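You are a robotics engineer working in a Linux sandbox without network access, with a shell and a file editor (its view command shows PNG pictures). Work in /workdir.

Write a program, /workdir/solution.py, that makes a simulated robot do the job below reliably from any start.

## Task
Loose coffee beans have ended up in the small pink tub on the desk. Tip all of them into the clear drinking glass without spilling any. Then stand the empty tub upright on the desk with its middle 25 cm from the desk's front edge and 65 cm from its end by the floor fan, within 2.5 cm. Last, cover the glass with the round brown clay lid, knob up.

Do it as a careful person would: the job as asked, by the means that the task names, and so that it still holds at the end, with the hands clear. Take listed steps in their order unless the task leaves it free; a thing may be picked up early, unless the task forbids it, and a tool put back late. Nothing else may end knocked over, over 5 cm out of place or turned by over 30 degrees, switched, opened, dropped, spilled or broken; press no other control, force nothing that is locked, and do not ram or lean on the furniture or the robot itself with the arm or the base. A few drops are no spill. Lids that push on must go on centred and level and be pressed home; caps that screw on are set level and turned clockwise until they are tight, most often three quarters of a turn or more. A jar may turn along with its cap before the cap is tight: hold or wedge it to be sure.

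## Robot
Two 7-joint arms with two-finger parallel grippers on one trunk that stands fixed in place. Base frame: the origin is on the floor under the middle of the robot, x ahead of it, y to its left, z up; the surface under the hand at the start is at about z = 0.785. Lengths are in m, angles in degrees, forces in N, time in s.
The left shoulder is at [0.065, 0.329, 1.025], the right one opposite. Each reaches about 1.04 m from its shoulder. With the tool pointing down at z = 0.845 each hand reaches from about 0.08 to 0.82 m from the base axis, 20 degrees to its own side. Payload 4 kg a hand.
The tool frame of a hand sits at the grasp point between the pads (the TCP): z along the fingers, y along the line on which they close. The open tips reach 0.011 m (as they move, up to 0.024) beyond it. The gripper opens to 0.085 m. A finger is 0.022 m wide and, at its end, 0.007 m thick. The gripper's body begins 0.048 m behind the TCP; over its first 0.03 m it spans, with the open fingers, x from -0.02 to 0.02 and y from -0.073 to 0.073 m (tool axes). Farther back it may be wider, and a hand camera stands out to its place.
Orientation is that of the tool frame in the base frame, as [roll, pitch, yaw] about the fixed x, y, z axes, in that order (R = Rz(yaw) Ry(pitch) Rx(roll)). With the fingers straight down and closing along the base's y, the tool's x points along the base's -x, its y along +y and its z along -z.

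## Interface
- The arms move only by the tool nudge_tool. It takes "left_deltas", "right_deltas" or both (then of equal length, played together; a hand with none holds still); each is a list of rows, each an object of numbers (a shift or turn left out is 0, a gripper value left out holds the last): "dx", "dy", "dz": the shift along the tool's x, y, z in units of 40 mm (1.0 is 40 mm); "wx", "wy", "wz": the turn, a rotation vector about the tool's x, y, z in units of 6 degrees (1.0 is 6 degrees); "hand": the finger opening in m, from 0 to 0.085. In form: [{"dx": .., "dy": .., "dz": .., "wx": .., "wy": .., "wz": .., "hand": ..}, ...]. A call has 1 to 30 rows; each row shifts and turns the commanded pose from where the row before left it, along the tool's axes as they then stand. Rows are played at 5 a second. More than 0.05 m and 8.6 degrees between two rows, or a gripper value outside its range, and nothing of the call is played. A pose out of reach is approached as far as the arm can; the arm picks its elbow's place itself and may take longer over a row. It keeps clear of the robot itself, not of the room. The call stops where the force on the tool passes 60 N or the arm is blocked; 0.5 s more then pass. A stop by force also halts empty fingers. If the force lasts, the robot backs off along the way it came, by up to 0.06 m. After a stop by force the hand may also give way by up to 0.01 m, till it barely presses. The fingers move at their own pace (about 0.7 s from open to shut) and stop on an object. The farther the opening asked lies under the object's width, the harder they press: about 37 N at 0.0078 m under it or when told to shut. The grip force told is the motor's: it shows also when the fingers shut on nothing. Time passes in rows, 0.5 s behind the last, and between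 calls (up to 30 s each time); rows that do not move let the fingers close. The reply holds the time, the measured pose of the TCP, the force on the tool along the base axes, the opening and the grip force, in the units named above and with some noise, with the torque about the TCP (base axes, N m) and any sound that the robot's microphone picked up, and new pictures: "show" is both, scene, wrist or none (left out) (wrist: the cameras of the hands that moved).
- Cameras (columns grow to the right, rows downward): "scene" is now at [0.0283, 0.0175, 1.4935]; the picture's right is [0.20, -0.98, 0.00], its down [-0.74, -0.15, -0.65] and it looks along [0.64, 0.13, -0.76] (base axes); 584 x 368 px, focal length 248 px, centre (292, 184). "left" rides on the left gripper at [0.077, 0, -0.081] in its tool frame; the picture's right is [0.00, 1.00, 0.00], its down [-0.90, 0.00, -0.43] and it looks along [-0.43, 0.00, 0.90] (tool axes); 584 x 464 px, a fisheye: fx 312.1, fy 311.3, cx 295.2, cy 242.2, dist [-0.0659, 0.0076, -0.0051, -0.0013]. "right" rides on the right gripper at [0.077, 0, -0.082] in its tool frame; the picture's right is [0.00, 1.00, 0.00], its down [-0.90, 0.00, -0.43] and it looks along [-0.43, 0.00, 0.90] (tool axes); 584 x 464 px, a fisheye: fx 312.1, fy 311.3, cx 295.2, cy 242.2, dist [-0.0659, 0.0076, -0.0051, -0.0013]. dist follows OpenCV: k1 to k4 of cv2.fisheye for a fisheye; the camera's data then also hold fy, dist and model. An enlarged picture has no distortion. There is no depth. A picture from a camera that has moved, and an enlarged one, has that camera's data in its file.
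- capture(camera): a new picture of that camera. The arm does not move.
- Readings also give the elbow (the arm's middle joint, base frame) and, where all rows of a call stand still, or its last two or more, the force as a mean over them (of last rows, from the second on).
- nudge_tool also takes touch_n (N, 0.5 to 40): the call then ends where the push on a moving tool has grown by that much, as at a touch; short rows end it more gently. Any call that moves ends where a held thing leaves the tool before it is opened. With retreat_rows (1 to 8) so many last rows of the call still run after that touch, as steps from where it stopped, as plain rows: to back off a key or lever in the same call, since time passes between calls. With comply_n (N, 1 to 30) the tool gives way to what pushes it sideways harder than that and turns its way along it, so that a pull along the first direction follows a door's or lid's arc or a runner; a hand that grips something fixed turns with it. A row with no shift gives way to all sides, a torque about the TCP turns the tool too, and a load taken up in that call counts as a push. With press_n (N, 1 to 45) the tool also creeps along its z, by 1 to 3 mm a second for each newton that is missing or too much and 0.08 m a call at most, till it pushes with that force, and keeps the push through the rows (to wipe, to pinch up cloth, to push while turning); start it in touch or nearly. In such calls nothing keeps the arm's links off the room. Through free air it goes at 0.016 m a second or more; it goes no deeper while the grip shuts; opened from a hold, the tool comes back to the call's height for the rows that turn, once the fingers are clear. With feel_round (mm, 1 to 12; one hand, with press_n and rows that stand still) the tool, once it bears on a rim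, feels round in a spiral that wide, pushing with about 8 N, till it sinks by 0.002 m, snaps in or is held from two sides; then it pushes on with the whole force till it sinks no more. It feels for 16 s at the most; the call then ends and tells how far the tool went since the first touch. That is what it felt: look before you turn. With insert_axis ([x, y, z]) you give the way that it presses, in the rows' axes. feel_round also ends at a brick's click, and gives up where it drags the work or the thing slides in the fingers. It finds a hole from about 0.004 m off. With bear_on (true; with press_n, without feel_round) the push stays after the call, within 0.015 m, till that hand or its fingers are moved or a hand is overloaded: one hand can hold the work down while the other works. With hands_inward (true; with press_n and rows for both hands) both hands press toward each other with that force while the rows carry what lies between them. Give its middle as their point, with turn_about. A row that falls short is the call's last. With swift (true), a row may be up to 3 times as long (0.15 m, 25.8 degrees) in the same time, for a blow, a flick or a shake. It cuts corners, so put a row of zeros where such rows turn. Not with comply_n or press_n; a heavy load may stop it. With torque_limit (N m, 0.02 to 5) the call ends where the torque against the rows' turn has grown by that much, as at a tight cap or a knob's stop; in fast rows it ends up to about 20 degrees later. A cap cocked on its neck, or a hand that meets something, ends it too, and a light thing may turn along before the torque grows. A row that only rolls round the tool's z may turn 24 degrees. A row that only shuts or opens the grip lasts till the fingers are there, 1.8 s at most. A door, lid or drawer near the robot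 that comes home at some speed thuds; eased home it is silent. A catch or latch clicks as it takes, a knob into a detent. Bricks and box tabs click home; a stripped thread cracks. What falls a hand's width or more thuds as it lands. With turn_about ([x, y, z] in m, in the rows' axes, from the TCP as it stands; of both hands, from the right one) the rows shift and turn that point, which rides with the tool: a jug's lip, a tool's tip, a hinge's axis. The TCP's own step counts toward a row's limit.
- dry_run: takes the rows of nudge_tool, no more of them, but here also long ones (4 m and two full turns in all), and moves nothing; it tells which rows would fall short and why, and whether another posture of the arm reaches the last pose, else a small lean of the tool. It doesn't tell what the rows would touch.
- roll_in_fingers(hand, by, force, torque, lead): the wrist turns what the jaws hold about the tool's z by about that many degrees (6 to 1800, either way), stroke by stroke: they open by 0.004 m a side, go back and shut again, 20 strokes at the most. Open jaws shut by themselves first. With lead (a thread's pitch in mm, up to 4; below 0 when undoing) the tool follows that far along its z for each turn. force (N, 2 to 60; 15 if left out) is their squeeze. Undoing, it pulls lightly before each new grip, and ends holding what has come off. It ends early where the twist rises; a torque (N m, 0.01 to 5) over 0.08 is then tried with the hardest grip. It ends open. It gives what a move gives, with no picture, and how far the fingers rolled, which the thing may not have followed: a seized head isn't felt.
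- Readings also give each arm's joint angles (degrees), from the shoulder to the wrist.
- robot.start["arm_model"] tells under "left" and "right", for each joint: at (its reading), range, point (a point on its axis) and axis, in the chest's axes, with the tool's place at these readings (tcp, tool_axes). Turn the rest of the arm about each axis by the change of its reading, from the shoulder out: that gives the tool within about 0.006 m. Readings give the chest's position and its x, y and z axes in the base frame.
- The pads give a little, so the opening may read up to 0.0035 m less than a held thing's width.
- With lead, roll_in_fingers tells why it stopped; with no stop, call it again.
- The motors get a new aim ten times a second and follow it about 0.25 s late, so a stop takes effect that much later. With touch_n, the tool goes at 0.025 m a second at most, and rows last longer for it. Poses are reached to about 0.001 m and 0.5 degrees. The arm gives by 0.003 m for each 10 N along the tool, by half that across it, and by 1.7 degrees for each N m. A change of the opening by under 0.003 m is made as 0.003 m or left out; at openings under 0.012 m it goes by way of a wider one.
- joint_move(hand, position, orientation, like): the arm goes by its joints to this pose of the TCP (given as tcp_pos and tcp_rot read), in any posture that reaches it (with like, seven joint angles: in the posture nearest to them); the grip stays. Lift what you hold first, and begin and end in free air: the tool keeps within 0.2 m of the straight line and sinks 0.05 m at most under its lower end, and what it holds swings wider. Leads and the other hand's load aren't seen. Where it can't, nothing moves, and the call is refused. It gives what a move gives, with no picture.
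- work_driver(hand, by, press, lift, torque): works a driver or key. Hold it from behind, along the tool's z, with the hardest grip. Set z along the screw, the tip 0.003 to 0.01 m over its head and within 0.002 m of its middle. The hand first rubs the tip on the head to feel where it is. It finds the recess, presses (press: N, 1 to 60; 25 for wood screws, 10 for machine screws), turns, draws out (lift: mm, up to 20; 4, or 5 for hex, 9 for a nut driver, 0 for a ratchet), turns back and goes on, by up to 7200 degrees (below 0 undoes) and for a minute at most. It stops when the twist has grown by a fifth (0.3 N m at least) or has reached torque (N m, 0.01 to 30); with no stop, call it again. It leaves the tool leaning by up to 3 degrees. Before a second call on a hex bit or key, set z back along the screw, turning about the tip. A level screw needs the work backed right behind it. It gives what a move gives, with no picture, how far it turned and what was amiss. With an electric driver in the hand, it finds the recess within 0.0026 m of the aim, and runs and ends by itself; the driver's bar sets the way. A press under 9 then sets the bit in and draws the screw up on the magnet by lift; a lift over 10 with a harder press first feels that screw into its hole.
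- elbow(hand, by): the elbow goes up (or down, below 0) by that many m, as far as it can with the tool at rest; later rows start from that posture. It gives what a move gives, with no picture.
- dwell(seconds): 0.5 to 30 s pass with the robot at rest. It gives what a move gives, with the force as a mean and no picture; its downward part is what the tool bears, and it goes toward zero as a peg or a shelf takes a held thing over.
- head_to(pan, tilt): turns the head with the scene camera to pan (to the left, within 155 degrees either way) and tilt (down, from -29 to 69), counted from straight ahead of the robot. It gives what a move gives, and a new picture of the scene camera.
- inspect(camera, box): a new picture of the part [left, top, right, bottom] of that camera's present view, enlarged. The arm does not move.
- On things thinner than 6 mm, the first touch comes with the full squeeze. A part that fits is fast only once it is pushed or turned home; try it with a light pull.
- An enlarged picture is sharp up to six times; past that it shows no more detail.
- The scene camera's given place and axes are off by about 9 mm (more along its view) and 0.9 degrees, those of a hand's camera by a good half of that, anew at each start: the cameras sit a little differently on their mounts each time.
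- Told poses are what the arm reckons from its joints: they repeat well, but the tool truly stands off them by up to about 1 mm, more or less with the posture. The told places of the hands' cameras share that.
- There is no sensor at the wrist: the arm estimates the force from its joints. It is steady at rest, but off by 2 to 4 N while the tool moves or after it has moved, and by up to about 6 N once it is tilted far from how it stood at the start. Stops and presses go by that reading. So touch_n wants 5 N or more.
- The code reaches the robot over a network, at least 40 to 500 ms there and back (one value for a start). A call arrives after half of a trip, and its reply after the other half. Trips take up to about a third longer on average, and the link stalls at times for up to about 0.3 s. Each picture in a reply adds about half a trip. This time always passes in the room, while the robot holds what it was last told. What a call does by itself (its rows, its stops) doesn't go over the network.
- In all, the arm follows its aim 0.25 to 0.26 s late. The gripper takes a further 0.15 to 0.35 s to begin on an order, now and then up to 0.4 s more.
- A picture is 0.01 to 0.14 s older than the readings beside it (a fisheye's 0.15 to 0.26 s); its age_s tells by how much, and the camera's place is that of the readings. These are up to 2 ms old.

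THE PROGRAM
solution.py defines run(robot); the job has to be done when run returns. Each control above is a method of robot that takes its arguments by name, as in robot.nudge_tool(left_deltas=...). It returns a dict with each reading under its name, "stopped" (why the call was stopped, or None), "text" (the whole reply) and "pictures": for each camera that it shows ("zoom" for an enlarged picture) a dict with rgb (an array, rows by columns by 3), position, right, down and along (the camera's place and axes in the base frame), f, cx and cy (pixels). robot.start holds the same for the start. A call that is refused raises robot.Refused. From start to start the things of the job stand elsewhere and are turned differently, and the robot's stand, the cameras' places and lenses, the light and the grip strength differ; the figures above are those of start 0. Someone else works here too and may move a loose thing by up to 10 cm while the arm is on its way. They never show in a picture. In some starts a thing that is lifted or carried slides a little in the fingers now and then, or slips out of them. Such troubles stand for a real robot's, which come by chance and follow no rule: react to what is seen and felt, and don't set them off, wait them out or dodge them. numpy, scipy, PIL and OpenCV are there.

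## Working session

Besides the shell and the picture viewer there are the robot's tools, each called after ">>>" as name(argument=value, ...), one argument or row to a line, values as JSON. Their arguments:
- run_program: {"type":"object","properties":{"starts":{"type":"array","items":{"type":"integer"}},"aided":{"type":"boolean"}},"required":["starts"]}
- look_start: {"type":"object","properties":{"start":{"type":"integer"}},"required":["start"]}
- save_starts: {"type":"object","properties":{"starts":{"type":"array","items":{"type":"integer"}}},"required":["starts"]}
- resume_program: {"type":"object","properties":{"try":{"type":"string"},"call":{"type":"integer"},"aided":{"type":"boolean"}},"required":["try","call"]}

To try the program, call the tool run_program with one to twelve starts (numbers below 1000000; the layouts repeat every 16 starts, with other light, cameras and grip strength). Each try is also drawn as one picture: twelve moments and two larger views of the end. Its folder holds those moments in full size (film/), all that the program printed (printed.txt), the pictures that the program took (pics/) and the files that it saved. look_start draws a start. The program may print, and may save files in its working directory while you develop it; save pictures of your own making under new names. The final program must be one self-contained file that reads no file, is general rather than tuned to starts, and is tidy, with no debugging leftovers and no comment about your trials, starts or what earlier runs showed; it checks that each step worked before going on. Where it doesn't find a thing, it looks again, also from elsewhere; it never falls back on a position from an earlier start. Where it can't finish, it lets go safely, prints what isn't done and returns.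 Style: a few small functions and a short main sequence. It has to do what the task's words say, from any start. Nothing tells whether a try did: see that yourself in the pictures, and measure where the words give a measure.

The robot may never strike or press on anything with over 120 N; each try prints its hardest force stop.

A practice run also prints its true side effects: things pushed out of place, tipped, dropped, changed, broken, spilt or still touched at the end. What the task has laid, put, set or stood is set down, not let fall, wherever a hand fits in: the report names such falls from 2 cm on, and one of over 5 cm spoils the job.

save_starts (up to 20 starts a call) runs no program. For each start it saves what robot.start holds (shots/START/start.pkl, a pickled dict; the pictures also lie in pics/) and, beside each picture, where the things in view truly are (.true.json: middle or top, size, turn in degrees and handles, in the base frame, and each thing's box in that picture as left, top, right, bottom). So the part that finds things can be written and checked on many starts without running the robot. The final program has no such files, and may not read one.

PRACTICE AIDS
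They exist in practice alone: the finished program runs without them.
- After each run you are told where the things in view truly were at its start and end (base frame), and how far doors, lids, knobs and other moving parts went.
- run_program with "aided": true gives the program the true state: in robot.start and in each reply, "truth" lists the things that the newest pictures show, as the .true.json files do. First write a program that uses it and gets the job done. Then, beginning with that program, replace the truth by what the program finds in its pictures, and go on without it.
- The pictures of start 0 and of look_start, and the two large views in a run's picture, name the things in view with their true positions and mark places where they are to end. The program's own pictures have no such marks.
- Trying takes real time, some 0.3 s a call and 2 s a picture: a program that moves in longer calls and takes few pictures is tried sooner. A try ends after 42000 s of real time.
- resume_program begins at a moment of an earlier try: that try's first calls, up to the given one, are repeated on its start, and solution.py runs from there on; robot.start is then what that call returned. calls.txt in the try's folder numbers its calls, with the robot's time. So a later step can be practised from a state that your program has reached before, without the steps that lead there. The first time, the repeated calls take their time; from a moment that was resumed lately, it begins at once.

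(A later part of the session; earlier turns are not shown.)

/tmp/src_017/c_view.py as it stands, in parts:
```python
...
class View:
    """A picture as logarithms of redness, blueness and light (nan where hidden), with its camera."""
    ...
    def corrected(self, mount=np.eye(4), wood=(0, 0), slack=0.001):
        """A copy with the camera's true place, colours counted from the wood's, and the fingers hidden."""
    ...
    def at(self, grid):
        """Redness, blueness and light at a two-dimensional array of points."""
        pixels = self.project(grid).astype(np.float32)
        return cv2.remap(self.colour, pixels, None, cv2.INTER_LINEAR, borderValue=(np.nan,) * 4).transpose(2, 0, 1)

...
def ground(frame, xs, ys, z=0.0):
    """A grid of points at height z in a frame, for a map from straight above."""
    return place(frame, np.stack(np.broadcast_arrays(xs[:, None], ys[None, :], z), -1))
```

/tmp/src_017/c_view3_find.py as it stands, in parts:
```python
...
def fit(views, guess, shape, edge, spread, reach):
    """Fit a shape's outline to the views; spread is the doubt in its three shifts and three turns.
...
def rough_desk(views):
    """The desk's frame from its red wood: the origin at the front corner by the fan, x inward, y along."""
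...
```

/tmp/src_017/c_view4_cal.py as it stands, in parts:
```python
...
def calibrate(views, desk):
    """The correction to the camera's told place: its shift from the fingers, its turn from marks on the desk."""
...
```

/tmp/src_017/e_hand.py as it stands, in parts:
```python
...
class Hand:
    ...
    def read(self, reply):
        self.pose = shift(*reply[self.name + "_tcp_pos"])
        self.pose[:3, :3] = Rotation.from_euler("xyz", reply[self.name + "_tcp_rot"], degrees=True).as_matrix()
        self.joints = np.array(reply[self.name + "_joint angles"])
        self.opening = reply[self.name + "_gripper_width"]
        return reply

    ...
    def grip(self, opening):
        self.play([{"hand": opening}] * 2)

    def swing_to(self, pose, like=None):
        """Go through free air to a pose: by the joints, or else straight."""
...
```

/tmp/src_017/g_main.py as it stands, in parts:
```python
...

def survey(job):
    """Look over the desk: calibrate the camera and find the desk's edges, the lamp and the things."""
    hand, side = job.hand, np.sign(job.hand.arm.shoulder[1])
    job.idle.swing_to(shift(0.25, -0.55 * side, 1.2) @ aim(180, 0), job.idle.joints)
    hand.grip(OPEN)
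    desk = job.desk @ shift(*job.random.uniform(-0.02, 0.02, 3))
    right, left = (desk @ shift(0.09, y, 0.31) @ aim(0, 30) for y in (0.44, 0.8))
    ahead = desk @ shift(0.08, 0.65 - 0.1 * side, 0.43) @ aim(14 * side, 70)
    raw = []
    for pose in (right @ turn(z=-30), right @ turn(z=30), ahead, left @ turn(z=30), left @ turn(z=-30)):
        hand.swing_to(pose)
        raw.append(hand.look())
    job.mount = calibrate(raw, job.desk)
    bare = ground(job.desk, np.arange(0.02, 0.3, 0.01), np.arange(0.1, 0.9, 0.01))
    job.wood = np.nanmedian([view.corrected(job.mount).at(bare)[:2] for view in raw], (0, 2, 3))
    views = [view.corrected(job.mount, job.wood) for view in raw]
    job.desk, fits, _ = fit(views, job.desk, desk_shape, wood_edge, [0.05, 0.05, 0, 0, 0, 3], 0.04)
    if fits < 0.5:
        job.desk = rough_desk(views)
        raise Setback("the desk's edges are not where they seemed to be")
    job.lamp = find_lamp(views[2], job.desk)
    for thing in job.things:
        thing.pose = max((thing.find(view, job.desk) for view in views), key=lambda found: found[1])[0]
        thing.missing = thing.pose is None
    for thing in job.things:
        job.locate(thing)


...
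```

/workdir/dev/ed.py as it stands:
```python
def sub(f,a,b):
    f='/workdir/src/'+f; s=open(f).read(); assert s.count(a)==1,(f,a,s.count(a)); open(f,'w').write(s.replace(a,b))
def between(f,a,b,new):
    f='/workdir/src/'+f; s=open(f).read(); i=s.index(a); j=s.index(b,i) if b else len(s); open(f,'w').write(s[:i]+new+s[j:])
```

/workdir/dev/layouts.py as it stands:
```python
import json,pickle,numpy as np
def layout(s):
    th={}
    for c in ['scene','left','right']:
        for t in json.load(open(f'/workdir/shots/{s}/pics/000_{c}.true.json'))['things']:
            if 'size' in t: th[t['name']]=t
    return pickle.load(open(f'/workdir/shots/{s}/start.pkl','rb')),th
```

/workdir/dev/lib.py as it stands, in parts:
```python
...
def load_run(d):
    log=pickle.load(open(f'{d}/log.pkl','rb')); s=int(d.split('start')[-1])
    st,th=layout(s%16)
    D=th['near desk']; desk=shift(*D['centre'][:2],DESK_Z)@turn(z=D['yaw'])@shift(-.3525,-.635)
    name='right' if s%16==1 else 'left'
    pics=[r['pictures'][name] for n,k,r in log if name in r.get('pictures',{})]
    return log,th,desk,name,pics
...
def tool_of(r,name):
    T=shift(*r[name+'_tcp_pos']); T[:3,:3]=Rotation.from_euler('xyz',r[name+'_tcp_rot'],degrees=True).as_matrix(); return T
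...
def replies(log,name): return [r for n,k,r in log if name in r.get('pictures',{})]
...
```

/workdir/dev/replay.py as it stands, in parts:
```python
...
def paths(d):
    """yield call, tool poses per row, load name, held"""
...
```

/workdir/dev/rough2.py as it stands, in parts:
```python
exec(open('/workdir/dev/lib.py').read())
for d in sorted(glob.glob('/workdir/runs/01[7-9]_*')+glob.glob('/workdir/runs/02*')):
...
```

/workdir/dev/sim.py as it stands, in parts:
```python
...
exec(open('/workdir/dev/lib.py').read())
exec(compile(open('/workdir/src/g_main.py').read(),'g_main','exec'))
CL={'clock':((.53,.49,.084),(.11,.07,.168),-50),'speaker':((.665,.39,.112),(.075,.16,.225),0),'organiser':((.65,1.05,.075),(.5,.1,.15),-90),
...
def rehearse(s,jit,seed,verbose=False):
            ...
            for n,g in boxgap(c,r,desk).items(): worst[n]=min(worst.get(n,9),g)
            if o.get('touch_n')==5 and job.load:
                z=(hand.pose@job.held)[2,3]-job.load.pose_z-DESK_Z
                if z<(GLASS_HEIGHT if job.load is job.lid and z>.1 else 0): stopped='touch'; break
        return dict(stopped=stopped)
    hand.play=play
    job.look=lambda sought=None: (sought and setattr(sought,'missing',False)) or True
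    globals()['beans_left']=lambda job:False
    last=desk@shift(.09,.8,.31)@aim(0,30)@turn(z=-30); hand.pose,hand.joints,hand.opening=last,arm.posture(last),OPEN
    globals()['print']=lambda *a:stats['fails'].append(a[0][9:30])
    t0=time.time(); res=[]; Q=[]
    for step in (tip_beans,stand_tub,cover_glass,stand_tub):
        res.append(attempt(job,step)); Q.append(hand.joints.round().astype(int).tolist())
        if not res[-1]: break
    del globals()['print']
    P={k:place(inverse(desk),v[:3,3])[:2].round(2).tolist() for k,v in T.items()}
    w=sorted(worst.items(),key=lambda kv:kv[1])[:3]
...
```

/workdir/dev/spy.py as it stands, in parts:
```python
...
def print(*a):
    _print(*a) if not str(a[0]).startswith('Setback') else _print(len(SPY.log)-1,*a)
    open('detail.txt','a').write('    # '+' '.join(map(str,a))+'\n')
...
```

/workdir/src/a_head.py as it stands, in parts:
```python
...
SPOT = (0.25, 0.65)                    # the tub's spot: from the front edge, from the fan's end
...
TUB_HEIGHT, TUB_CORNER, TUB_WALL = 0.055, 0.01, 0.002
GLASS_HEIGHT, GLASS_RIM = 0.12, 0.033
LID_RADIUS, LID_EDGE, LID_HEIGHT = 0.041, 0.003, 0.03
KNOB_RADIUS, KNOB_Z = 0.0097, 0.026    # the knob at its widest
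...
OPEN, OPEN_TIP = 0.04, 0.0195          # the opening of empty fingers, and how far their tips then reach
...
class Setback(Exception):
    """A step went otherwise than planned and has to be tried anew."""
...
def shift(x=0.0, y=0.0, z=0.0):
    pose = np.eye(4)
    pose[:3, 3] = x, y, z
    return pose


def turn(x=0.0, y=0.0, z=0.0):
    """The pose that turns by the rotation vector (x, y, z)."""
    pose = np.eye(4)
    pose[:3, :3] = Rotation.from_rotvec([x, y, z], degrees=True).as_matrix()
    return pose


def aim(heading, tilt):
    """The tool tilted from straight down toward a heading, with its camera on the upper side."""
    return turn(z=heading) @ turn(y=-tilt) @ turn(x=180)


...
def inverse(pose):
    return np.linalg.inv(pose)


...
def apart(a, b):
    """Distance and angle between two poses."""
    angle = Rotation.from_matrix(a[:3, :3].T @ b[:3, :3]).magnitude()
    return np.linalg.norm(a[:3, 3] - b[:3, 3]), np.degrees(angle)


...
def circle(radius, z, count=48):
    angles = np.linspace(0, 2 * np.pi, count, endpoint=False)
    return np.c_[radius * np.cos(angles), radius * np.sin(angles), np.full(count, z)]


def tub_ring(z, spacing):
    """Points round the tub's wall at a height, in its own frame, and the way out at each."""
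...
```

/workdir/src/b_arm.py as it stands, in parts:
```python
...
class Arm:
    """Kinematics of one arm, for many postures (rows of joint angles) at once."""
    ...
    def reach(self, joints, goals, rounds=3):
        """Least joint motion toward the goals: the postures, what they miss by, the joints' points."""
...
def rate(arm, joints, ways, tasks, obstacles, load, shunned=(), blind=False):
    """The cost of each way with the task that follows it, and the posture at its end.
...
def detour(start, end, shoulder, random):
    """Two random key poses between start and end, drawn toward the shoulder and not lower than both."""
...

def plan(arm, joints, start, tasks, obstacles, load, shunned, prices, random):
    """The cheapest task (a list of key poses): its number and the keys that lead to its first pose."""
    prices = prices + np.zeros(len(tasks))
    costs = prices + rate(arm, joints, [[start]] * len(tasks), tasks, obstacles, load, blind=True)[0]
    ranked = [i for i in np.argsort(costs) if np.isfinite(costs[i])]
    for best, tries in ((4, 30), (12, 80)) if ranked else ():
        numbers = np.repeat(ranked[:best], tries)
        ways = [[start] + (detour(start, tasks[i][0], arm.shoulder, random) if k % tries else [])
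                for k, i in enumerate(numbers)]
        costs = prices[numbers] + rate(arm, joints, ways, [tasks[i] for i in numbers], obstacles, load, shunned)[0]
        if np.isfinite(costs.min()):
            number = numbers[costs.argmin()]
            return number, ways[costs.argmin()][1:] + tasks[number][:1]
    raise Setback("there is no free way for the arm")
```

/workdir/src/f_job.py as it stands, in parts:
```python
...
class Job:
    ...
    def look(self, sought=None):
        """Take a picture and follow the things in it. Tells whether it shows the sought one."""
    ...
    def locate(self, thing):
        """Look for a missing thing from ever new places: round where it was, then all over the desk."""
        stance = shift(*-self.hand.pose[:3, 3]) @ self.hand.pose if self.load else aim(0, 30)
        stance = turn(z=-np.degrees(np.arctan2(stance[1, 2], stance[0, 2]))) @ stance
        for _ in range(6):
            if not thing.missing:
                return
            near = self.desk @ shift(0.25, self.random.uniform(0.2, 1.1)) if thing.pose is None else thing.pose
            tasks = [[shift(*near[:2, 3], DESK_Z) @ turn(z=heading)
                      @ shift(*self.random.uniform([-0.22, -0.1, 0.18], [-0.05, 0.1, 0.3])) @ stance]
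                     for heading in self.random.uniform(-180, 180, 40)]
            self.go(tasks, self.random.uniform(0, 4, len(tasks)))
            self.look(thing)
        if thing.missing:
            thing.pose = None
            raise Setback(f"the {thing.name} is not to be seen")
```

View /workdir/pics/surv.png

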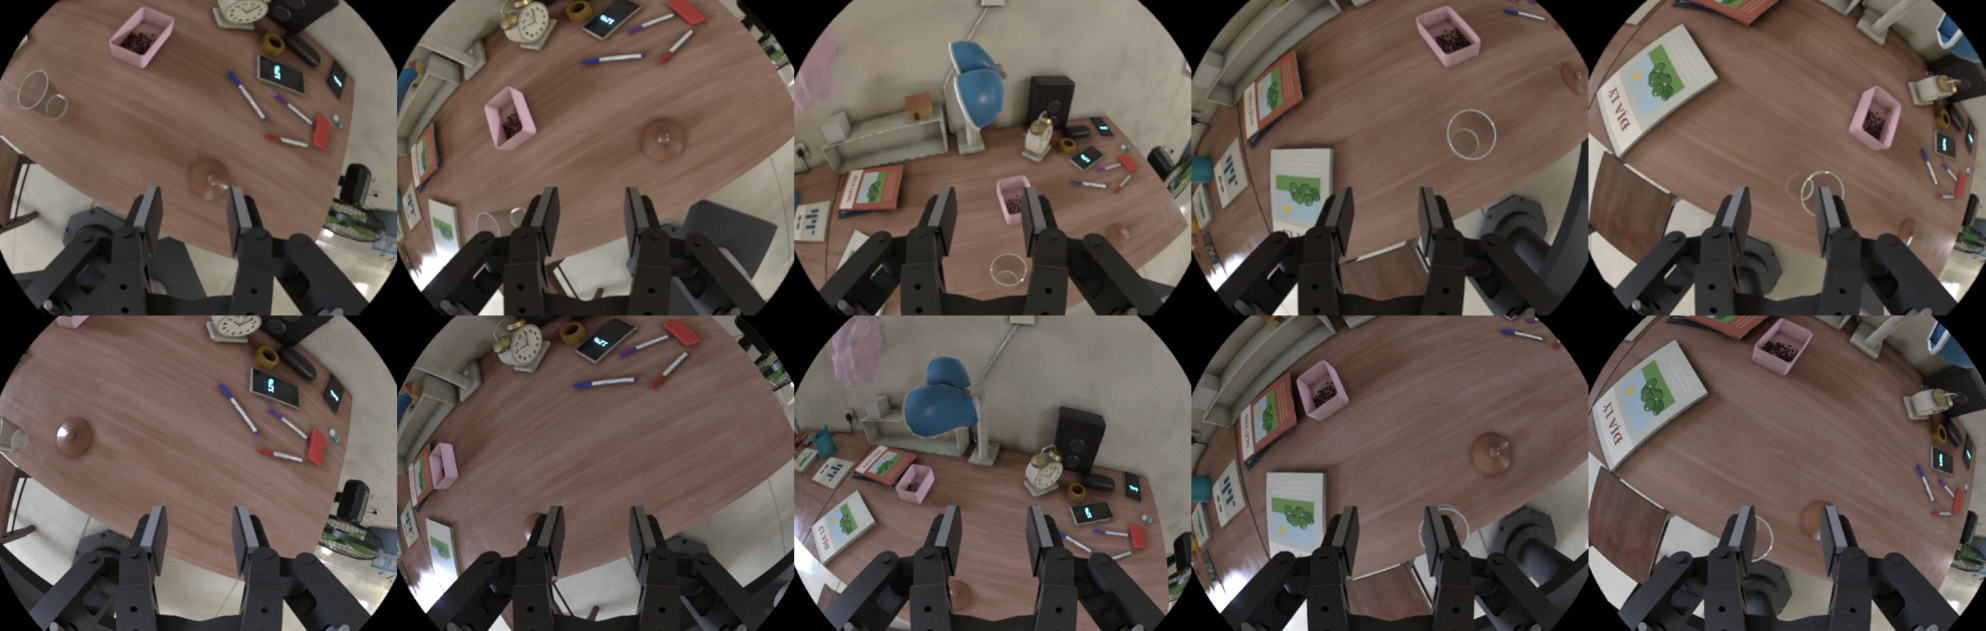

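```bash
cd /workdir && cat > dev/cover.py <<'EOF'
exec(open('/workdir/dev/lib.py').read())
log,th,desk,name,pics=load_run('runs/017_start47')
r=replies(log[1:],name)[0]; T0=tool_of(r,name); V0=View(r['pictures'][name],T0,OPEN); cam=inverse(T0)@V0.pose
def view_at(T):
    v=copy.copy(V0); v.tool=T; v.pose=T@cam; return v.corrected()
def coverage(poses):
    out={}
    xs,ys=np.arange(.03,.56,.03),np.arange(.22,1.0,.03); G=ground(desk,xs,ys).reshape(-1,3)
    for n,ring in dict(glass=circle(GLASS_RIM+.004,GLASS_HEIGHT),lid=circle(LID_RADIUS+.004,0),tub=tub_ring(.055,.01)[0]).items():
        S=[]
        for T in poses:
            v=view_at(T); ins=np.isfinite(v.at(G[:,None]+ring[None])[0]).mean(1); ray=v.pose[:3,3]-G-ring.mean(0); d=np.linalg.norm(ray,axis=1)
            S.append((ins>.85)*(ray[:,2]>.5*d)*(d<.6))
        out[n]=np.sum(S,0).reshape(len(xs),len(ys))
    for i in range(len(xs)): print(f'{xs[i]:.2f} '+'   '.join(''.join('.123456'[k] for k in out[n][i]) for n in out))
side=1
right, left = (desk @ shift(0.09, y, 0.31) @ aim(0, 30) for y in (0.44, 0.8))
ahead = desk @ shift(0.08, 0.65 - 0.1 * side, 0.43) @ aim(14 * side, 70)
coverage((right @ turn(z=-30), right @ turn(z=30), ahead, left @ turn(z=30), left @ turn(z=-30)))
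def P(x,y,roll,z=.31,t=30): return desk@shift(x,y,z)@aim(0,t)@turn(z=roll)
print(); coverage((P(.09,.44,-30),P(-.05,.44,30),ahead,P(.09,.8,30),P(-.05,.8,-30)))
print(); coverage((P(-.05,.44,-30),P(.09,.44,30),ahead,P(-.05,.8,30),P(.09,.8,-30)))
print(); coverage((P(.09,.44,-30),P(-.06,.40,30),ahead,P(-.06,.78,30),P(.1,.8,-30)))
EOF
python3 dev/cover.py
```

```text
0.03 11112.....1222223.....11121   11122..1111332233111...2211   1111.....113222211.....2111
0.06 111111....22222221....21221   11122..11123222331111.12111   11111....1122222211....1111
0.09 111111...122222221...111221   111121.11133222232111.22111   11111....1222222211...11111
0.12 111111211222222222211212211   111122311332222233311221111   111112..12322222231..121111
0.15 111111222223322222222223211   111122333332222233333221111   111112223332222223322221111
0.18 221123333344433334333342212   111122333333322233333222111   111112223332322223332221111
0.21 222233333344544444333443222   112222344445433444444322211   111122334443322244443322111
0.24 222223333344554444333443222   222222344445554444443322222   222222334444554444443322222
0.27 322223333344554444334442222   222222334444554444443322222   222222334444554444443322222
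0.30 333223333344554444334432222   222222334444554444443322222   222222334444554444443222222
0.33 333332333333555433344422222   222222333444444444433322222   222222234444555444433222222
0.36 113333333333444433444222221   222222233444444444333222222   222222223344455443332222222
0.39 111233343333333344433222111   222222223344444444332222222   122222223333344333322222222
0.42 111123334443333334332221111   222222222334444443322222222   112222222333333333322222221
0.45 111111233433333222322211111   222222222223444332222222222   111222222233222333222222111
0.48 111111122122222222122111111   .12222222222233222222222221   111112222222222222222221111
0.51 111111121112222221121111111   ..11222222221.11222222221..   111111222211222111222211111
0.54 1111111.11112222111.1111111   ......1..1........1..1.....   ..11111221111.11111221111..

0.03 111132222212222232222231121   111221122223222232221112211   111111111222222212111112111
0.06 111123222234444442222231221   111221133333222333333112111   111112221222222232322211111
0.09 111112222244444443222321221   111121133344444444332122111   111111222344444443322211111
0.12 111112332344444444323322211   111122323444444444432221111   111112223444444444322221111
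0.15 111112333345544444333322211   111122334444444444443221111   111112334444444444433221111
0.18 221112333345544444333332212   111122333444544444433222111   111112234444544444443221111
0.21 112222333344544444333433221   112222333445554444433322211   111122234444544444442222111
0.24 111222233344554444333333111   222222333345554444333322222   222222224444554444442222222
0.27 211122233344554444333331111   222222333334554443333322222   112222223444554444432222221
0.30 222112223344554444323321111   222222333333554433333322222   111222223344554444332222211
0.33 222221222333555433333211111   222222333333343333333322222   111122223334555443322221111
0.36 112222122233444432332111111   112222233333322333333222221   111112222233455432222211111
0.39 111222222222333333321111111   111222223322222222332222111   111111222222233222222111111
0.42 111122222332232223211111111   111111111222222222211111111   111111122222111122222111111
0.45 111111122322111.11111111111   111111111112222221111111111   111111111111...111111111111
0.48 111111111..........11111111   ..111111111112211111111111.   11111111111......1111111111
0.51 11111111...........11111111   ....111111111.1111111111...   1111111111........111111111
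0.54 1111111.............1111111   .........1........1........   ..1111111..........111111..

0.03 1111111111322222321111.1121   111121222223322332222112111   1111.1112223222222221111111
0.06 222221111132222223111122332   111221222223222332222222111   111121112222222222221111111
0.09 222222111222222222111122332   222222222233222232222222222   222221112222222222221122222
0.12 222222212222222222221223322   222222322332222233322322222   222222112232222223221222222
0.15 222222222223322222222234322   222222333332222233333322222   222222223332222223332222222
0.18 222233333334433323333343322   222222333333322233333222222   222222223332322223322222222
0.21 222233333333433333333443222   222222244445433444444222222   222222333443322244333322222
0.24 222223333333332333333443222   222222244445554444442222222   222222333333554433333322222
0.27 322223333332332233334442222   222222224444554444432222222   222222333333443333333322222
0.30 333223333322332223334432222   222222223344554443332222222   222222333333432333333222222
0.33 333332333222333222344422222   122222222333444333322222221   222222233332333233333222222
0.36 113333332222333322344222221   111222222333333333222222211   222222223322233223332222222
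0.39 111233342222333333323222111   111111222233222333222211111   .12222223222222222322222221
0.42 .1112332333333333322122111.   111111111112222221111111111   ..112222222222222222222211.
0.45 ....11122333333222211211...   111111111111222111111111111   ...111111122222222111111...
0.48 .......11122222222111......   .11111111111111111111111111   .....111111222222111111....
0.51 .......1111222222111.......   ..1111111111....111111111..   ......1111112221111111.....
0.54 ........11112222111........   ......1..............1.....   .......111111.1111111......

0.03 1111211111123333422222.1132   111221222212222322221111111   1111111222122222221111.1111
0.06 111112111233333333222212332   111222222233223443322112112   111111122212222343322111111
0.09 111111111233333333222222332   111122222233333343322122222   111111122233333333322122222
0.12 111111221333333333322223322   111123322333333344322222222   111112122333333334321122222
0.15 111111222334433333333233322   111123333333333344333222222   111112233333333334432222222
0.18 221123333334433334333233322   111122333333433344333222222   111112223333433334432222222
0.21 122233333333444444332333222   112222344434443443333322222   111123332233433344432222222
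0.24 112223333333443444322333222   222222244445554433333322222   222222333333554444332222222
0.27 211223333333443344323332222   222222224444554333333322222   122222333333454443332222222
0.30 222123333333443334223332222   222222223344553333333322222   112222333333443433332222222
0.33 222222333333444321233322222   222222222333433333333322211   111222233333444233322222222
0.36 112222333333443311233222221   122222222332223333333221111   111122233333343222222222222
0.39 111222243333332222212222111   111112111122222223321111111   111112223333222111222222211
0.42 1111222344432222221122211..   111111111112222222211111111   11111122222222111112221111.
0.45 1111111244222221111112.....   111111111111222221111111111   1111111111221111111111111..
0.48 111111111111111111111......   ..1111111111122111111111111   11111111111111111111111....
0.51 11111111..1111111111.......   ....111111111..11111111111.   1111111111..1111111111.....
0.54 1111111.....11111111.......   .........1........111111...   ..1111111.....1111111......
```

```bash
cd /workdir && sed -i '/^coverage((right/,$d' dev/cover.py && cat >> dev/cover.py <<'EOF'
def P(x,y,roll,z=.31,t=30): return desk@shift(x,y,z)@aim(0,t)@turn(z=roll)
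base=(right @ turn(z=-30), right @ turn(z=30), ahead, left @ turn(z=30), left @ turn(z=-30))
coverage(base+(P(-.06,.63,0),))
print(); coverage((P(.09,.44,-30),P(.09,.44,30),ahead,P(.09,.8,30),P(-.05,.72,0)))
EOF
python3 dev/cover.py
```

```text
0.03 222231111123333341111122232   222331122224433442221113322   222211111224333322111113222
0.06 222222111133333332111132332   222331122234333442222123222   222221111223333332211112222
0.09 222222111233333332111222332   122232122244333343222133222   222221111233333332211122222
0.12 222222322333333333322323322   122233422443333344422332222   222223112343333334211232222
0.15 222222333334433333333334322   122233444443333344444332222   222223334443333334433332222
0.18 232234444455544445444453323   112233444444433344444333222   222223334443433334443332222
0.21 233344444455655555444554333   113333455556544555555433321   122233445554433355554433222
0.24 233334444455665555444554333   222333455556665555554433322   233333445555665555554433333
0.27 323334444455665555445553332   222233445555665555554433222   223333445555665555554433332
0.30 333334444455665555445543332   222223445555665555554432222   222333445555665555554333322
0.33 333443444333555433355533322   222222344555555555544422222   222233345555666555544333222
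0.36 113344333333444433444233221   222222233555555555443222222   222223334455455454443332222
0.39 111233343333333344433222111   222222223344555544332222222   122222233333344333323222222
0.42 111123334443333334332221111   222222222334444443322222222   112222222333333333322222221
0.45 111111233433333222322211111   222222222223444332222222222   111222222233222333222222111
0.48 111111122122222222122111111   .12222222222233222222222221   111112222222222222222221111
0.51 111111121112222221121111111   ..11222222221.11222222221..   111111222211222111222211111
0.54 1111111.11112222111.1111111   ......1..1........1..1.....   ..11111221111.11111221111..

0.03 111231111123333331111121121   111331122224433332221112211   122211111224333322111112111
0.06 111222111133333331111121221   111331122234333332222112111   112221111223333332211111111
0.09 111222111233333332111211221   111232122244333333222122111   112221111233333332211111111
0.12 111222322333333333212212211   111133422443333333322221111   112223112343333333211121111
0.15 111222333334433333222223211   111133444443333333333221111   112223334443333333322221111
0.18 221223333344434444333342212   111123444444433333333222111   111223334443433333332221111
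0.21 222233333344544444333443222   112223444445543444444322211   111233334444433344443322111
0.24 222233333344554444333443222   222222444445554444443322222   222233334444554444443322222
0.27 322223333344554444334442222   222222344444554444443322222   222223334444554444443322222
0.30 333223333344554444334432222   222222334444554444443322222   222222334444554444443222222
0.33 333332333333544322233422222   222222333444444444433322211   222222234444555444433222222
0.36 113333233322333322333111222   222222233334444444333222111   222222223344455443332222222
0.39 111233332222222233322111111   222222223333334444332111111   122222222333233222211122211
0.42 111123333332222223221111111   222222222333333332211111111   112222222222222222211111111
0.45 111111233322222111211111111   222222222223333221111111111   111222222222111222111111111
0.48 111111122111111111.11111111   .1222222222223211111111111.   111112222221111111111111111
0.51 11111112111111111..11111111   ..11222222221.1111111111...   111111222211111...111111111
0.54 1111111.11111111....1111111   ......1..1........1........   ..11111221111......111111..
```

```bash
cd /workdir && sed -i '/^coverage(base/,$d' dev/cover.py && cat >> dev/cover.py <<'EOF'
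coverage(base+(P(.06,.62,0,t=5),))
EOF
python3 dev/cover.py | head -8
python3 - <<'EOF'
exec(open('/workdir/dev/ed.py').read())
between('g_main.py','def survey(job):','    bare = ','''def survey(job):
    """Look over the desk: calibrate the camera and find the desk's edges, the lamp and the things."""
    hand, side = job.hand, np.sign(job.hand.arm.shoulder[1])
    job.idle.swing_to(shift(0.25, -0.55 * side, 1.2) @ aim(180, 0), job.idle.joints)
    hand.grip(OPEN)
    desk = job.desk @ shift(*job.random.uniform(-0.015, 0.015, 3))
    right, left = (desk @ shift(0.09, y, 0.31) @ aim(0, 30) for y in (0.44, 0.8))
    ahead = desk @ shift(0.08, 0.65 - 0.1 * side, 0.43) @ aim(14 * side, 70)
    front = desk @ shift(0.06, 0.62, 0.31) @ aim(0, 5)
    raw = []
    for pose in (right @ turn(z=-30), right @ turn(z=30), ahead, left @ turn(z=30), left @ turn(z=-30), front):
        hand.swing_to(pose)
        raw.append(hand.look())
    job.mount = calibrate(raw, job.desk)
''')
between('g_main.py','    job.desk, fits, _ = fit(views','    job.lamp =','''    job.desk, fits, _ = fit(views, rough_desk(views), desk_shape, wood_edge, [0.05, 0.05, 0, 0, 0, 3], 0.02)
    if fits < 0.45 or apart(job.desk @ shift(*SPOT), desk @ shift(*SPOT))[0] > 0.065:
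        raise Setback("the desk's edges are not where they seemed to be")
''')
sub('f_job.py','''self.desk @ shift(0.25, self.random.uniform(0.2, 1.1)) if''','''self.desk @ shift(*self.random.uniform([0, 0.25], [0.4, 1])) if''')
s=open('/workdir/dev/sim.py').read().replace("last=desk@shift(.09,.8,.31)@aim(0,30)@turn(z=-30)","last=desk@shift(.06,.62,.31)@aim(0,5)"); open('/workdir/dev/sim.py','w').write(s)
EOF
export OMP_NUM_THREADS=1 OPENBLAS_NUM_THREADS=1; (python3 dev/sim.py 0 0 > /tmp/sim0.txt 2>&1 &  python3 dev/sim.py 0.1 3 > /tmp/sim1.txt 2>&1; wait); cat /tmp/sim0.txt /tmp/sim1.txt
```

```text
0.03 222231111123333341111122232   222331122224433442221113322   222211111224333322111113222
0.06 122222111133333332111132332   222331122234333442222123222   222221111223333332211112222
0.09 122222111233333332111222331   222232122244333343222133222   222221111233333332211122222
0.12 112222322333333333322323321   222233422443333344422332222   222223112343333334211232222
0.15 111222333334433333333334311   222233444443333344444332222   122223334443333334433332222
0.18 221134444455544445444453212   222233444444433344444333222   112223334443433334443332221
0.21 222234444455655555444553222   223333455556544555555433322   111233445554433355554433211
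0.24 222223344454554455444443222   233333455556665555554433333   222233445555654555554432222
 0 ok  rows 317 spare 35 elbow 1.05 atlas 80 lampbase 113 books 114 5s    
 1 ok  rows 317 spare 14 elbow 1.22 pen 94 clock 111 phone 139 8s    
 2 ok  rows 346 spare 14 elbow 1.18 lampbase 12 organiser 61 clock 109 5s    
 3 ok  rows 326 spare 20 elbow 1.14 books 46 atlas 59 lampbase 156 7s    
 4 ok  rows 291 spare 13 elbow 1.18 lampbase 44 books 48 organiser 55 6s    
 5 ok  rows 422 spare 6 elbow 1.20 atlas 49 books 54 lampbase 126 10s  4 {'there is no free way '} 
 6 ok  rows 337 spare 15 elbow 1.16 clock 69 atlas 85 pen 131 7s    
 7 ok  rows 349 spare 19 elbow 1.18 lampbase 48 clock 54 atlas 117 4s    
 8 ok  rows 372 spare 24 elbow 1.17 atlas 68 pen 111 books 129 7s    
 9 ok  rows 362 spare 20 elbow 1.20 atlas 58 pen 113 clock 122 6s    
10 ok  rows 361 spare 15 elbow 1.22 lampbase 61 organiser 100 clock 102 6s    
11 ok  rows 372 spare 25 elbow 1.15 books 34 atlas 59 organiser 96 9s    
12 ok  rows 270 spare 33 elbow 1.13 lampbase 92 atlas 95 clock 104 6s    
13 ok  rows 348 spare 23 elbow 1.14 books 30 organiser 35 lampbase 79 9s    
14 ok  rows 286 spare 21 elbow 1.07 atlas 59 clock 87 pen 122 8s    
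15 ok  rows 345 spare 24 elbow 1.15 books 31 atlas 69 organiser 127 9s    
 0 ok  rows 320 spare 8 elbow 1.15 atlas 86 clock 107 books 150 12s {'tub': [0.35, 0.78], 'glass': [0.23, 0.84], 'lid': [0.1, 0.64]} 3 {'there is no free way '} 
 1 ok  rows 325 spare 12 elbow 1.27 clock 125 pen 134 phone 171 8s {'tub': [0.31, 0.69], 'glass': [0.12, 0.72], 'lid': [0.14, 0.37]}   
 2 ok  rows 377 spare 16 elbow 1.16 lampbase 12 organiser 61 atlas 104 5s {'tub': [0.51, 0.71], 'glass': [0.21, 0.86], 'lid': [0.05, 0.26]}   
 3 ok  rows 365 spare 20 elbow 1.11 atlas 58 books 68 lampbase 156 7s {'tub': [0.37, 0.85], 'glass': [0.1, 0.87], 'lid': [0.09, 0.29]}   
 4 ok  rows 292 spare 19 elbow 1.20 lampbase 44 books 48 organiser 55 6s {'tub': [0.48, 0.84], 'glass': [0.12, 0.66], 'lid': [0.26, 0.48]}   
 5 ok  rows 344 spare 12 elbow 1.24 books 83 atlas 94 clock 127 6s {'tub': [0.35, 0.84], 'glass': [0.15, 0.89], 'lid': [0.07, 0.45]}   
 6 ok  rows 330 spare 16 elbow 1.16 clock 69 atlas 85 pen 131 7s {'tub': [0.37, 0.61], 'glass': [0.07, 0.82], 'lid': [0.07, 0.55]}   
 7 ok  rows 358 spare 6 elbow 1.08 clock 42 lampbase 47 atlas 108 4s {'tub': [0.47, 0.65], 'glass': [0.06, 0.71], 'lid': [0.05, 0.55]}   
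 8 ok  rows 363 spare 24 elbow 1.16 atlas 86 pen 111 books 129 7s {'tub': [0.35, 0.77], 'glass': [0.07, 0.8], 'lid': [0.22, 0.5]}   
 9 ok  rows 349 spare 24 elbow 1.24 atlas 79 books 84 pen 113 7s {'tub': [0.39, 0.69], 'glass': [0.15, 0.91], 'lid': [0.2, 0.46]}   
10 ok  rows 336 spare 7 elbow 1.07 lampbase 60 organiser 100 clock 102 6s {'tub': [0.46, 0.7], 'glass': [0.15, 0.92], 'lid': [0.04, 0.31]}   
11 ok  rows 351 spare 24 elbow 1.12 books 39 atlas 60 organiser 97 10s {'tub': [0.44, 0.88], 'glass': [0.07, 0.83], 'lid': [0.06, 0.36]}   
12 ok  rows 302 spare 27 elbow 1.09 atlas 80 lampbase 129 organiser 152 8s {'tub': [0.38, 0.75], 'glass': [0.21, 0.87], 'lid': [0.07, 0.68]}   
13 ok  rows 340 spare 23 elbow 1.15 books 27 organiser 34 atlas 77 8s {'tub': [0.51, 0.89], 'glass': [0.05, 0.74], 'lid': [0.2, 0.45]}   
14 ok  rows 273 spare 19 elbow 1.11 atlas 63 clock 87 pen 122 7s {'tub': [0.37, 0.64], 'glass': [0.21, 0.75], 'lid': [0.11, 0.38]}   
15 ok  rows 354 spare 25 elbow 1.16 books 29 atlas 61 organiser 127 10s {'tub': [0.41, 0.89], 'glass': [0.05, 0.78], 'lid': [0.14, 0.55]}   
```

```bash
cd /workdir && cat > dev/simdbg.py <<'EOF'
import sys
src=open('/workdir/dev/sim.py').read().split("if __name__")[0]
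exec(src)
import builtins
_plan=plan
def plan(arm,joints,start,tasks,obstacles,load,shunned,prices,random):
    who=sys._getframe(2).f_code.co_name+'/'+sys._getframe(3).f_code.co_name
    c=rate(arm, joints, [[start]] * len(tasks), tasks, obstacles, load, blind=True)[0]
    try:
        out=_plan(arm,joints,start,tasks,obstacles,load,shunned,prices,random); res=f'task {out[0]} blind cost {c[out[0]]:.0f} keys {len(out[1])}'
    except Setback: res='FAIL'; raise
    finally: builtins.print(who,'feasible blind',np.isfinite(c).sum(),'/',len(c),'q',joints.round().astype(int).tolist(),'at',start[:3,3].round(2),res)
    return out
rehearse(int(sys.argv[3]),float(sys.argv[1]),int(sys.argv[3])+100*int(sys.argv[2]))
EOF
export OMP_NUM_THREADS=1 OPENBLAS_NUM_THREADS=1; python3 dev/simdbg.py 0 0 5; python3 dev/simdbg.py 0.1 3 0; python3 -c "
import pickle; print(pickle.load(open('shots/0/start.pkl','rb'))['arm_model']['left']['range'])"
```

```text
take/tip_beans feasible blind 7 / 32 q [-13, -9, 0, 106, 3, 79, -32] at [0.32 0.4  1.1 ] task 5 blind cost 5 keys 3
tip_beans/attempt feasible blind 0 / 120 q [-43, 34, 19, 118, -123, 20, 128] at [0.41 0.79 0.87] FAIL
tip_beans/attempt feasible blind 0 / 120 q [-43, 34, 19, 118, -123, 20, 128] at [0.41 0.79 0.87] FAIL
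tip_beans/attempt feasible blind 0 / 120 q [-43, 34, 19, 118, -123, 20, 128] at [0.41 0.79 0.87] FAIL
tip_beans/attempt feasible blind 0 / 120 q [-43, 34, 19, 118, -123, 20, 128] at [0.41 0.79 0.87] FAIL
bring/put_aside feasible blind 18 / 96 q [-43, 34, 19, 118, -123, 20, 128] at [0.41 0.79 0.87] task 15 blind cost 1 keys 1
take/tip_beans feasible blind 8 / 32 q [-43, 27, 20, 125, -122, 20, 130] at [0.38 0.76 0.89] task 28 blind cost 3 keys 3
tip_beans/attempt feasible blind 3 / 120 q [-67, 50, 11, 72, -35, 79, 134] at [0.34 0.79 0.86] task 74 blind cost 15 keys 3
bring/stand_tub feasible blind 19 / 120 q [-100, 6, 36, 125, -18, 77, 159] at [0.02 0.5  0.97] task 13 blind cost 17 keys 3
take/cover_glass feasible blind 41 / 72 q [-59, 20, -1, 125, -46, 44, 124] at [0.37 0.53 0.89] task 15 blind cost 2 keys 3
bring/cover_glass feasible blind 12 / 24 q [-15, 29, -15, 110, -6, 45, 111] at [0.45 0.3  0.86] task 16 blind cost 2 keys 3
locate/stand_tub feasible blind 14 / 40 q [-64, 14, 19, 98, -14, 77, 132] at [0.18 0.67 1.02] task 22 blind cost 0 keys 1
 5 ok  rows 422 spare 6 elbow 1.20 atlas 49 books 54 lampbase 126 17s  4 {'there is no free way '} 
take/tip_beans feasible blind 4 / 32 q [22, 20, 0, 74, 2, 82, -22] at [0.51 0.16 1.1 ] task 10 blind cost 11 keys 3
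tip_beans/attempt feasible blind 6 / 120 q [30, 70, 31, 44, 21, 77, -103] at [0.74 0.32 0.87] FAIL
tip_beans/attempt feasible blind 6 / 120 q [30, 70, 31, 44, 21, 77, -103] at [0.74 0.32 0.87] FAIL
tip_beans/attempt feasible blind 6 / 120 q [30, 70, 31, 44, 21, 77, -103] at [0.74 0.32 0.87] FAIL
tip_beans/attempt feasible blind 6 / 120 q [30, 70, 31, 44, 21, 77, -103] at [0.74 0.32 0.87] task 37 blind cost 15 keys 3
bring/stand_tub feasible blind 41 / 120 q [-73, 63, -69, 73, 15, 45, 59] at [0.67 0.61 0.97] task 8 blind cost 5 keys 3
take/cover_glass feasible blind 53 / 72 q [26, 40, -11, 110, -90, -50, 42] at [0.62 0.21 0.88] task 51 blind cost 2 keys 3
bring/cover_glass feasible blind 6 / 24 q [10, 42, -24, 87, -148, -61, 59] at [0.55 0.18 0.86] task 10 blind cost 2 keys 1
locate/stand_tub feasible blind 7 / 40 q [-15, 41, -34, 60, -148, -79, 119] at [0.67 0.36 1.02] task 29 blind cost 1 keys 1
 0 ok  rows 320 spare 8 elbow 1.15 atlas 86 clock 107 books 150 13s {'tub': [0.35, 0.78], 'glass': [0.23, 0.84], 'lid': [0.1, 0.64]} 3 {'there is no free way '} 
[[-175.0, 175.0], [-126.0, 126.0], [-175.0, 175.0], [2.0, 145.0], [-175.0, 175.0], [-117.0, 117.0], [-175.0, 175.0]]
```

```bash
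cd /workdir && cat > dev/ikcheck.py <<'EOF'
exec(open('/workdir/dev/replay.py').read().split("if __name__")[0])
E=[]
for d in sorted(glob.glob('/workdir/runs/017_*')):
    log=pickle.load(open(d+'/log.pkl','rb'))
    for i,P,load,held,prev,r,name,desk in paths(d):
        if len(P)<12 or r['stopped']: continue
        arm=Arm(log[0][2],name); q=np.array([prev[name+'_joint angles']])
        for T in P: q,miss,pts=arm.reach(q,T[None])
        t=np.array(r[name+'_joint angles']); e=np.abs(q[0]-t).max(); E.append(e)
        if e>12: print(d[-7:],i,len(P),'from',np.round(prev[name+'_joint angles']).astype(int),'model',q[0].round().astype(int),'true',t.round().astype(int),'elbow miss',np.linalg.norm(pts[0,3]-r[name+'_elbow']).round(3))
print(len(E),np.percentile(E,[50,75,90,97]))
EOF
python3 dev/ikcheck.py
```

```text
start33 7 14 from [  29   17    0   88   31   69 -114] model [ 38  91  26   5  59 114 -37] true [ 44  64  10   2  51 112 -83] elbow miss 0.192
start39 51 30 from [ -56   89 -106   74   30  108   83] model [  42   61    4   63 -121  -66   65] true [ 68  86  91  64 -41  59 -62] elbow miss 0.255
161 [0.71271168 1.19837171 1.97413452 6.43223467]
```

```bash
cd /workdir && python3 - <<'EOF'
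exec(open('/workdir/dev/ed.py').read())
between('b_arm.py','def plan(','    raise Setback("there is no free','''def plan(arm, joints, start, tasks, obstacles, load, shunned, prices, random):
    """The cheapest task (a list of key poses): its number and the keys that lead to its first pose.

    A detour should leave the arm in the posture that the straight way would.
    """
    prices = prices + np.zeros(len(tasks))
    costs, postures = rate(arm, joints, [[start]] * len(tasks), tasks, obstacles, load, blind=True)
    ranked = [i for i in np.argsort(prices + costs) if np.isfinite(costs[i])]
    for best, tries in ((4, 30), (12, 80)) if ranked else ():
        numbers = np.repeat(ranked[:best], tries)
        ways = [[start] + (detour(start, tasks[i][0], arm.shoulder, random) if k % tries else [])
                for k, i in enumerate(numbers)]
        costs, ends = rate(arm, joints, ways, [tasks[i] for i in numbers], obstacles, load, shunned)
        costs += prices[numbers] + np.linalg.norm(ends - postures[numbers], axis=1) / 10
        if np.isfinite(costs.min()):
            number = numbers[costs.argmin()]
            return number, ways[costs.argmin()][1:] + tasks[number][:1]
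''')
s=open('/workdir/dev/sim.py').read()
s=s.replace("    if jit:\n","""    if jit<0:
        while True:
            P=dict(tub=rs.uniform([.33,.6],[.51,.9]),glass=rs.uniform([.05,.64],[.24,.9]),lid=rs.uniform([.04,.28],[.23,.7]))
            if all(np.linalg.norm(P[a]-P[b])>.12 for a in P for b in P if a<b) and min(np.linalg.norm(P[n]-SPOT) for n in('glass','lid'))>.12: break
        T=dict(tub=desk@shift(*P['tub'],TUB_HEIGHT),glass=desk@shift(*P['glass']),lid=desk@shift(*P['lid'],KNOB_Z))
    if jit>0:
""")
open('/workdir/dev/sim.py','w').write(s)
EOF
export OMP_NUM_THREADS=1 OPENBLAS_NUM_THREADS=1; ( (for k in 0 1 2 3; do python3 dev/sim.py 0 $k; done) > /tmp/sim0.txt 2>&1 &  (for k in 0 1 2 3; do python3 dev/sim.py -1 $k; done) > /tmp/sim1.txt 2>&1; wait); wc -l /tmp/sim?.txt; grep -h -E "FAIL|free|rror" /tmp/sim0.txt /tmp/sim1.txt; awk '$9<15 || $6<8' /tmp/sim0.txt /tmp/sim1.txt | awk '$10<20 || $6<8' | cut -c1-170
```

```text
   64 /tmp/sim0.txt
   64 /tmp/sim1.txt
  128 total
 5 ok  rows 446 spare 7 elbow 1.14 atlas 33 books 37 organiser 53 13s {'tub': [0.47, 0.84], 'glass': [0.15, 0.71], 'lid': [0.05, 0.44]} 8 {'there is no free way '} 
 1 FAIL2 rows 359 spare 5 elbow 1.20 lampbase 20 organiser 64 atlas 70 6s {'tub': [0.5, 0.71], 'glass': [0.2, 0.79], 'lid': [0.1, 0.67]} 10 {'there is no free way '} 
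 2 FAIL3 rows 324 spare 18 elbow 1.19 lampbase 53 books 68 organiser 73 8s {'tub': [0.47, 0.81], 'glass': [0.24, 0.78], 'lid': [0.08, 0.38]} 10 {'there is no free way '} 
 5 ok  rows 356 spare 5 elbow 1.19 books 43 atlas 61 lampbase 126 7s    
 5 ok  rows 356 spare 5 elbow 1.19 books 23 atlas 59 lampbase 126 6s    
 5 ok  rows 360 spare 6 elbow 1.19 books 58 atlas 66 lampbase 126 6s    
 5 ok  rows 446 spare 7 elbow 1.14 atlas 33 books 37 organiser 53 13s {'tub': [0.47, 0.84], 'glass': [0.15, 0.71], 'lid': [0.05, 0.44]} 8 {'there is no free way '} 
 0 ok  rows 305 spare 7 elbow 1.15 lampbase 40 organiser 60 books 96 6s {'tub': [0.48, 0.78], 'glass': [0.1, 0.65], 'lid': [0.22, 0.53]}   
 1 FAIL2 rows 359 spare 5 elbow 1.20 lampbase 20 organiser 64 atlas 70 6s {'tub': [0.5, 0.71], 'glass': [0.2, 0.79], 'lid': [0.1, 0.67]} 10 {'there is no free way '} 
 8 ok  rows 308 spare 4 elbow 1.18 lampbase 66 organiser 86 atlas 88 5s {'tub': [0.45, 0.76], 'glass': [0.21, 0.77], 'lid': [0.09, 0.31]}   
```

```bash
cd /workdir && grep -n -E "FAIL|free" /tmp/sim1.txt | cut -c1-12; export OMP_NUM_THREADS=1 OPENBLAS_NUM_THREADS=1; for n in $(grep -n -E "FAIL|free" /tmp/sim1.txt | cut -d: -f1); do k=$(( (n-1)/16 )); s=$(( (n-1)%16 )); echo "== $k $s"; python3 dev/simdbg.py -1 $k $s | uniq; done
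```

```text
6: 5 ok  row
18: 1 FAIL2 
51: 2 FAIL3 
== 0 5
take/tip_beans feasible blind 5 / 32 q [-13, -9, 0, 106, 3, 79, -32] at [0.32 0.4  1.1 ] task 6 blind cost 5 keys 3
tip_beans/attempt feasible blind 0 / 120 q [-33, 42, 27, 114, -143, 31, 139] at [0.48 0.82 0.87] FAIL
bring/put_aside feasible blind 8 / 96 q [-33, 42, 27, 114, -143, 31, 139] at [0.48 0.82 0.87] task 12 blind cost 2 keys 3
take/tip_beans feasible blind 4 / 32 q [-67, 45, 18, 97, -78, 64, 133] at [0.4  0.81 0.88] task 5 blind cost 1 keys 1
tip_beans/attempt feasible blind 2 / 120 q [-56, 46, 21, 91, -71, 56, 118] at [0.45 0.81 0.87] task 68 blind cost 19 keys 3
bring/stand_tub feasible blind 0 / 120 q [-83, 8, 39, 132, -22, 81, 165] at [0.11 0.46 0.97] FAIL
bring/put_aside feasible blind 9 / 96 q [-83, 8, 39, 132, -22, 81, 165] at [0.11 0.46 0.97] task 11 blind cost 4 keys 3
locate/stand_tub feasible blind 10 / 40 q [-62, 49, 24, 79, -61, 74, 123] at [0.4  0.83 0.89] task 24 blind cost 1 keys 1
take/stand_tub feasible blind 5 / 32 q [-60, 29, 37, 86, -49, 76, 104] at [0.27 0.82 1.02] task 4 blind cost 1 keys 1
bring/stand_tub feasible blind 27 / 120 q [-52, 50, 27, 77, -56, 67, 113] at [0.44 0.81 0.86] task 17 blind cost 5 keys 3
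take/cover_glass feasible blind 33 / 72 q [31, 70, 91, 91, -43, 76, -63] at [0.49 0.54 0.89] task 48 blind cost 1 keys 3
bring/cover_glass feasible blind 18 / 24 q [65, 63, 91, 110, -53, 76, -64] at [0.44 0.27 0.86] task 13 blind cost 1 keys 1
locate/stand_tub feasible blind 10 / 40 q [42, 40, 109, 110, -29, 78, -45] at [0.32 0.52 1.02] task 12 blind cost 0 keys 1
 5 ok  rows 446 spare 7 elbow 1.14 atlas 33 books 37 organiser 53 17s {'tub': [0.47, 0.84], 'glass': [0.15, 0.71], 'lid': [0.05, 0.44]} 8 {'there is no free way '} 
== 1 1
take/tip_beans feasible blind 1 / 32 q [5, 2, 0, 96, 4, 79, -51] at [ 0.4  -0.32  1.1 ] task 3 blind cost 8 keys 3
tip_beans/attempt feasible blind 4 / 120 q [16, 59, 32, 84, 92, 18, -139] at [ 0.8  -0.53  0.87] task 26 blind cost 13 keys 3
bring/stand_tub feasible blind 0 / 120 q [47, 65, 14, 39, 46, 91, -105] at [ 0.69 -0.09  0.98] FAIL
bring/put_aside feasible blind 6 / 96 q [47, 65, 14, 39, 46, 91, -105] at [ 0.69 -0.09  0.98] task 9 blind cost 8 keys 3
locate/stand_tub feasible blind 2 / 40 q [26, 57, 39, 94, 97, 16, -151] at [ 0.76 -0.49  0.87] FAIL
locate/stand_tub feasible blind 2 / 40 q [26, 57, 39, 94, 97, 16, -151] at [ 0.76 -0.49  0.87] task 15 blind cost 3 keys 3
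take/stand_tub feasible blind 1 / 32 q [14, 33, 67, 83, 133, -58, -145] at [ 0.62 -0.59  1.07] task 3 blind cost 6 keys 3
bring/stand_tub feasible blind 0 / 120 q [11, 57, 23, 84, 96, 23, -138] at [ 0.8  -0.53  0.87] FAIL
bring/put_aside feasible blind 6 / 96 q [11, 57, 23, 84, 96, 23, -138] at [ 0.8  -0.53  0.87] task 9 blind cost 6 keys 1
locate/stand_tub feasible blind 2 / 40 q [17, 53, 23, 94, 101, 27, -146] at [ 0.76 -0.49  0.87] task 39 blind cost 4 keys 3
take/stand_tub feasible blind 1 / 32 q [5, 48, -7, 49, 34, 74, -76] at [ 0.76 -0.38  1.  ] task 3 blind cost 7 keys 3
bring/stand_tub feasible blind 0 / 120 q [19, 60, 38, 85, 88, 14, -139] at [ 0.8  -0.53  0.87] FAIL
 1 FAIL2 rows 359 spare 5 elbow 1.20 lampbase 20 organiser 64 atlas 70 9s {'tub': [0.5, 0.71], 'glass': [0.2, 0.79], 'lid': [0.1, 0.67]} 10 {'there is no free way '} 
== 3 2
take/tip_beans feasible blind 4 / 32 q [27, 23, 0, 69, 2, 84, -27] at [0.51 0.11 1.1 ] task 2 blind cost 3 keys 3
tip_beans/attempt feasible blind 8 / 120 q [-3, 58, -3, 67, 7, 5, -4] at [0.91 0.34 0.87] task 31 blind cost 8 keys 1
bring/stand_tub feasible blind 8 / 120 q [-63, 66, -75, 71, 21, 51, 59] at [0.7  0.49 0.97] task 13 blind cost 9 keys 3
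take/cover_glass feasible blind 36 / 72 q [66, 47, 49, 114, -50, -6, -2] at [0.63 0.16 0.88] task 27 blind cost 2 keys 3
bring/cover_glass feasible blind 0 / 24 q [61, 50, 33, 72, -32, 54, 22] at [ 0.52 -0.12  0.86] FAIL
bring/put_aside feasible blind 31 / 96 q [61, 50, 33, 72, -32, 54, 22] at [ 0.52 -0.12  0.86] task 12 blind cost 0 keys 1
take/cover_glass feasible blind 38 / 72 q [62, 46, 34, 73, -30, 57, 21] at [ 0.51 -0.11  0.9 ] task 27 blind cost 0 keys 1
bring/cover_glass feasible blind 0 / 24 q [61, 50, 33, 72, -32, 54, 22] at [ 0.52 -0.12  0.86] FAIL
bring/put_aside feasible blind 31 / 96 q [61, 50, 33, 72, -32, 54, 22] at [ 0.52 -0.12  0.86] task 12 blind cost 0 keys 1
take/cover_glass feasible blind 38 / 72 q [62, 46, 34, 73, -30, 57, 21] at [ 0.51 -0.11  0.9 ] task 27 blind cost 0 keys 1
bring/cover_glass feasible blind 0 / 24 q [61, 50, 33, 72, -32, 54, 22] at [ 0.52 -0.12  0.86] FAIL
 2 FAIL3 rows 324 spare 18 elbow 1.19 lampbase 53 books 68 organiser 73 11s {'tub': [0.47, 0.81], 'glass': [0.24, 0.78], 'lid': [0.08, 0.38]} 10 {'there is no free way '} 
```

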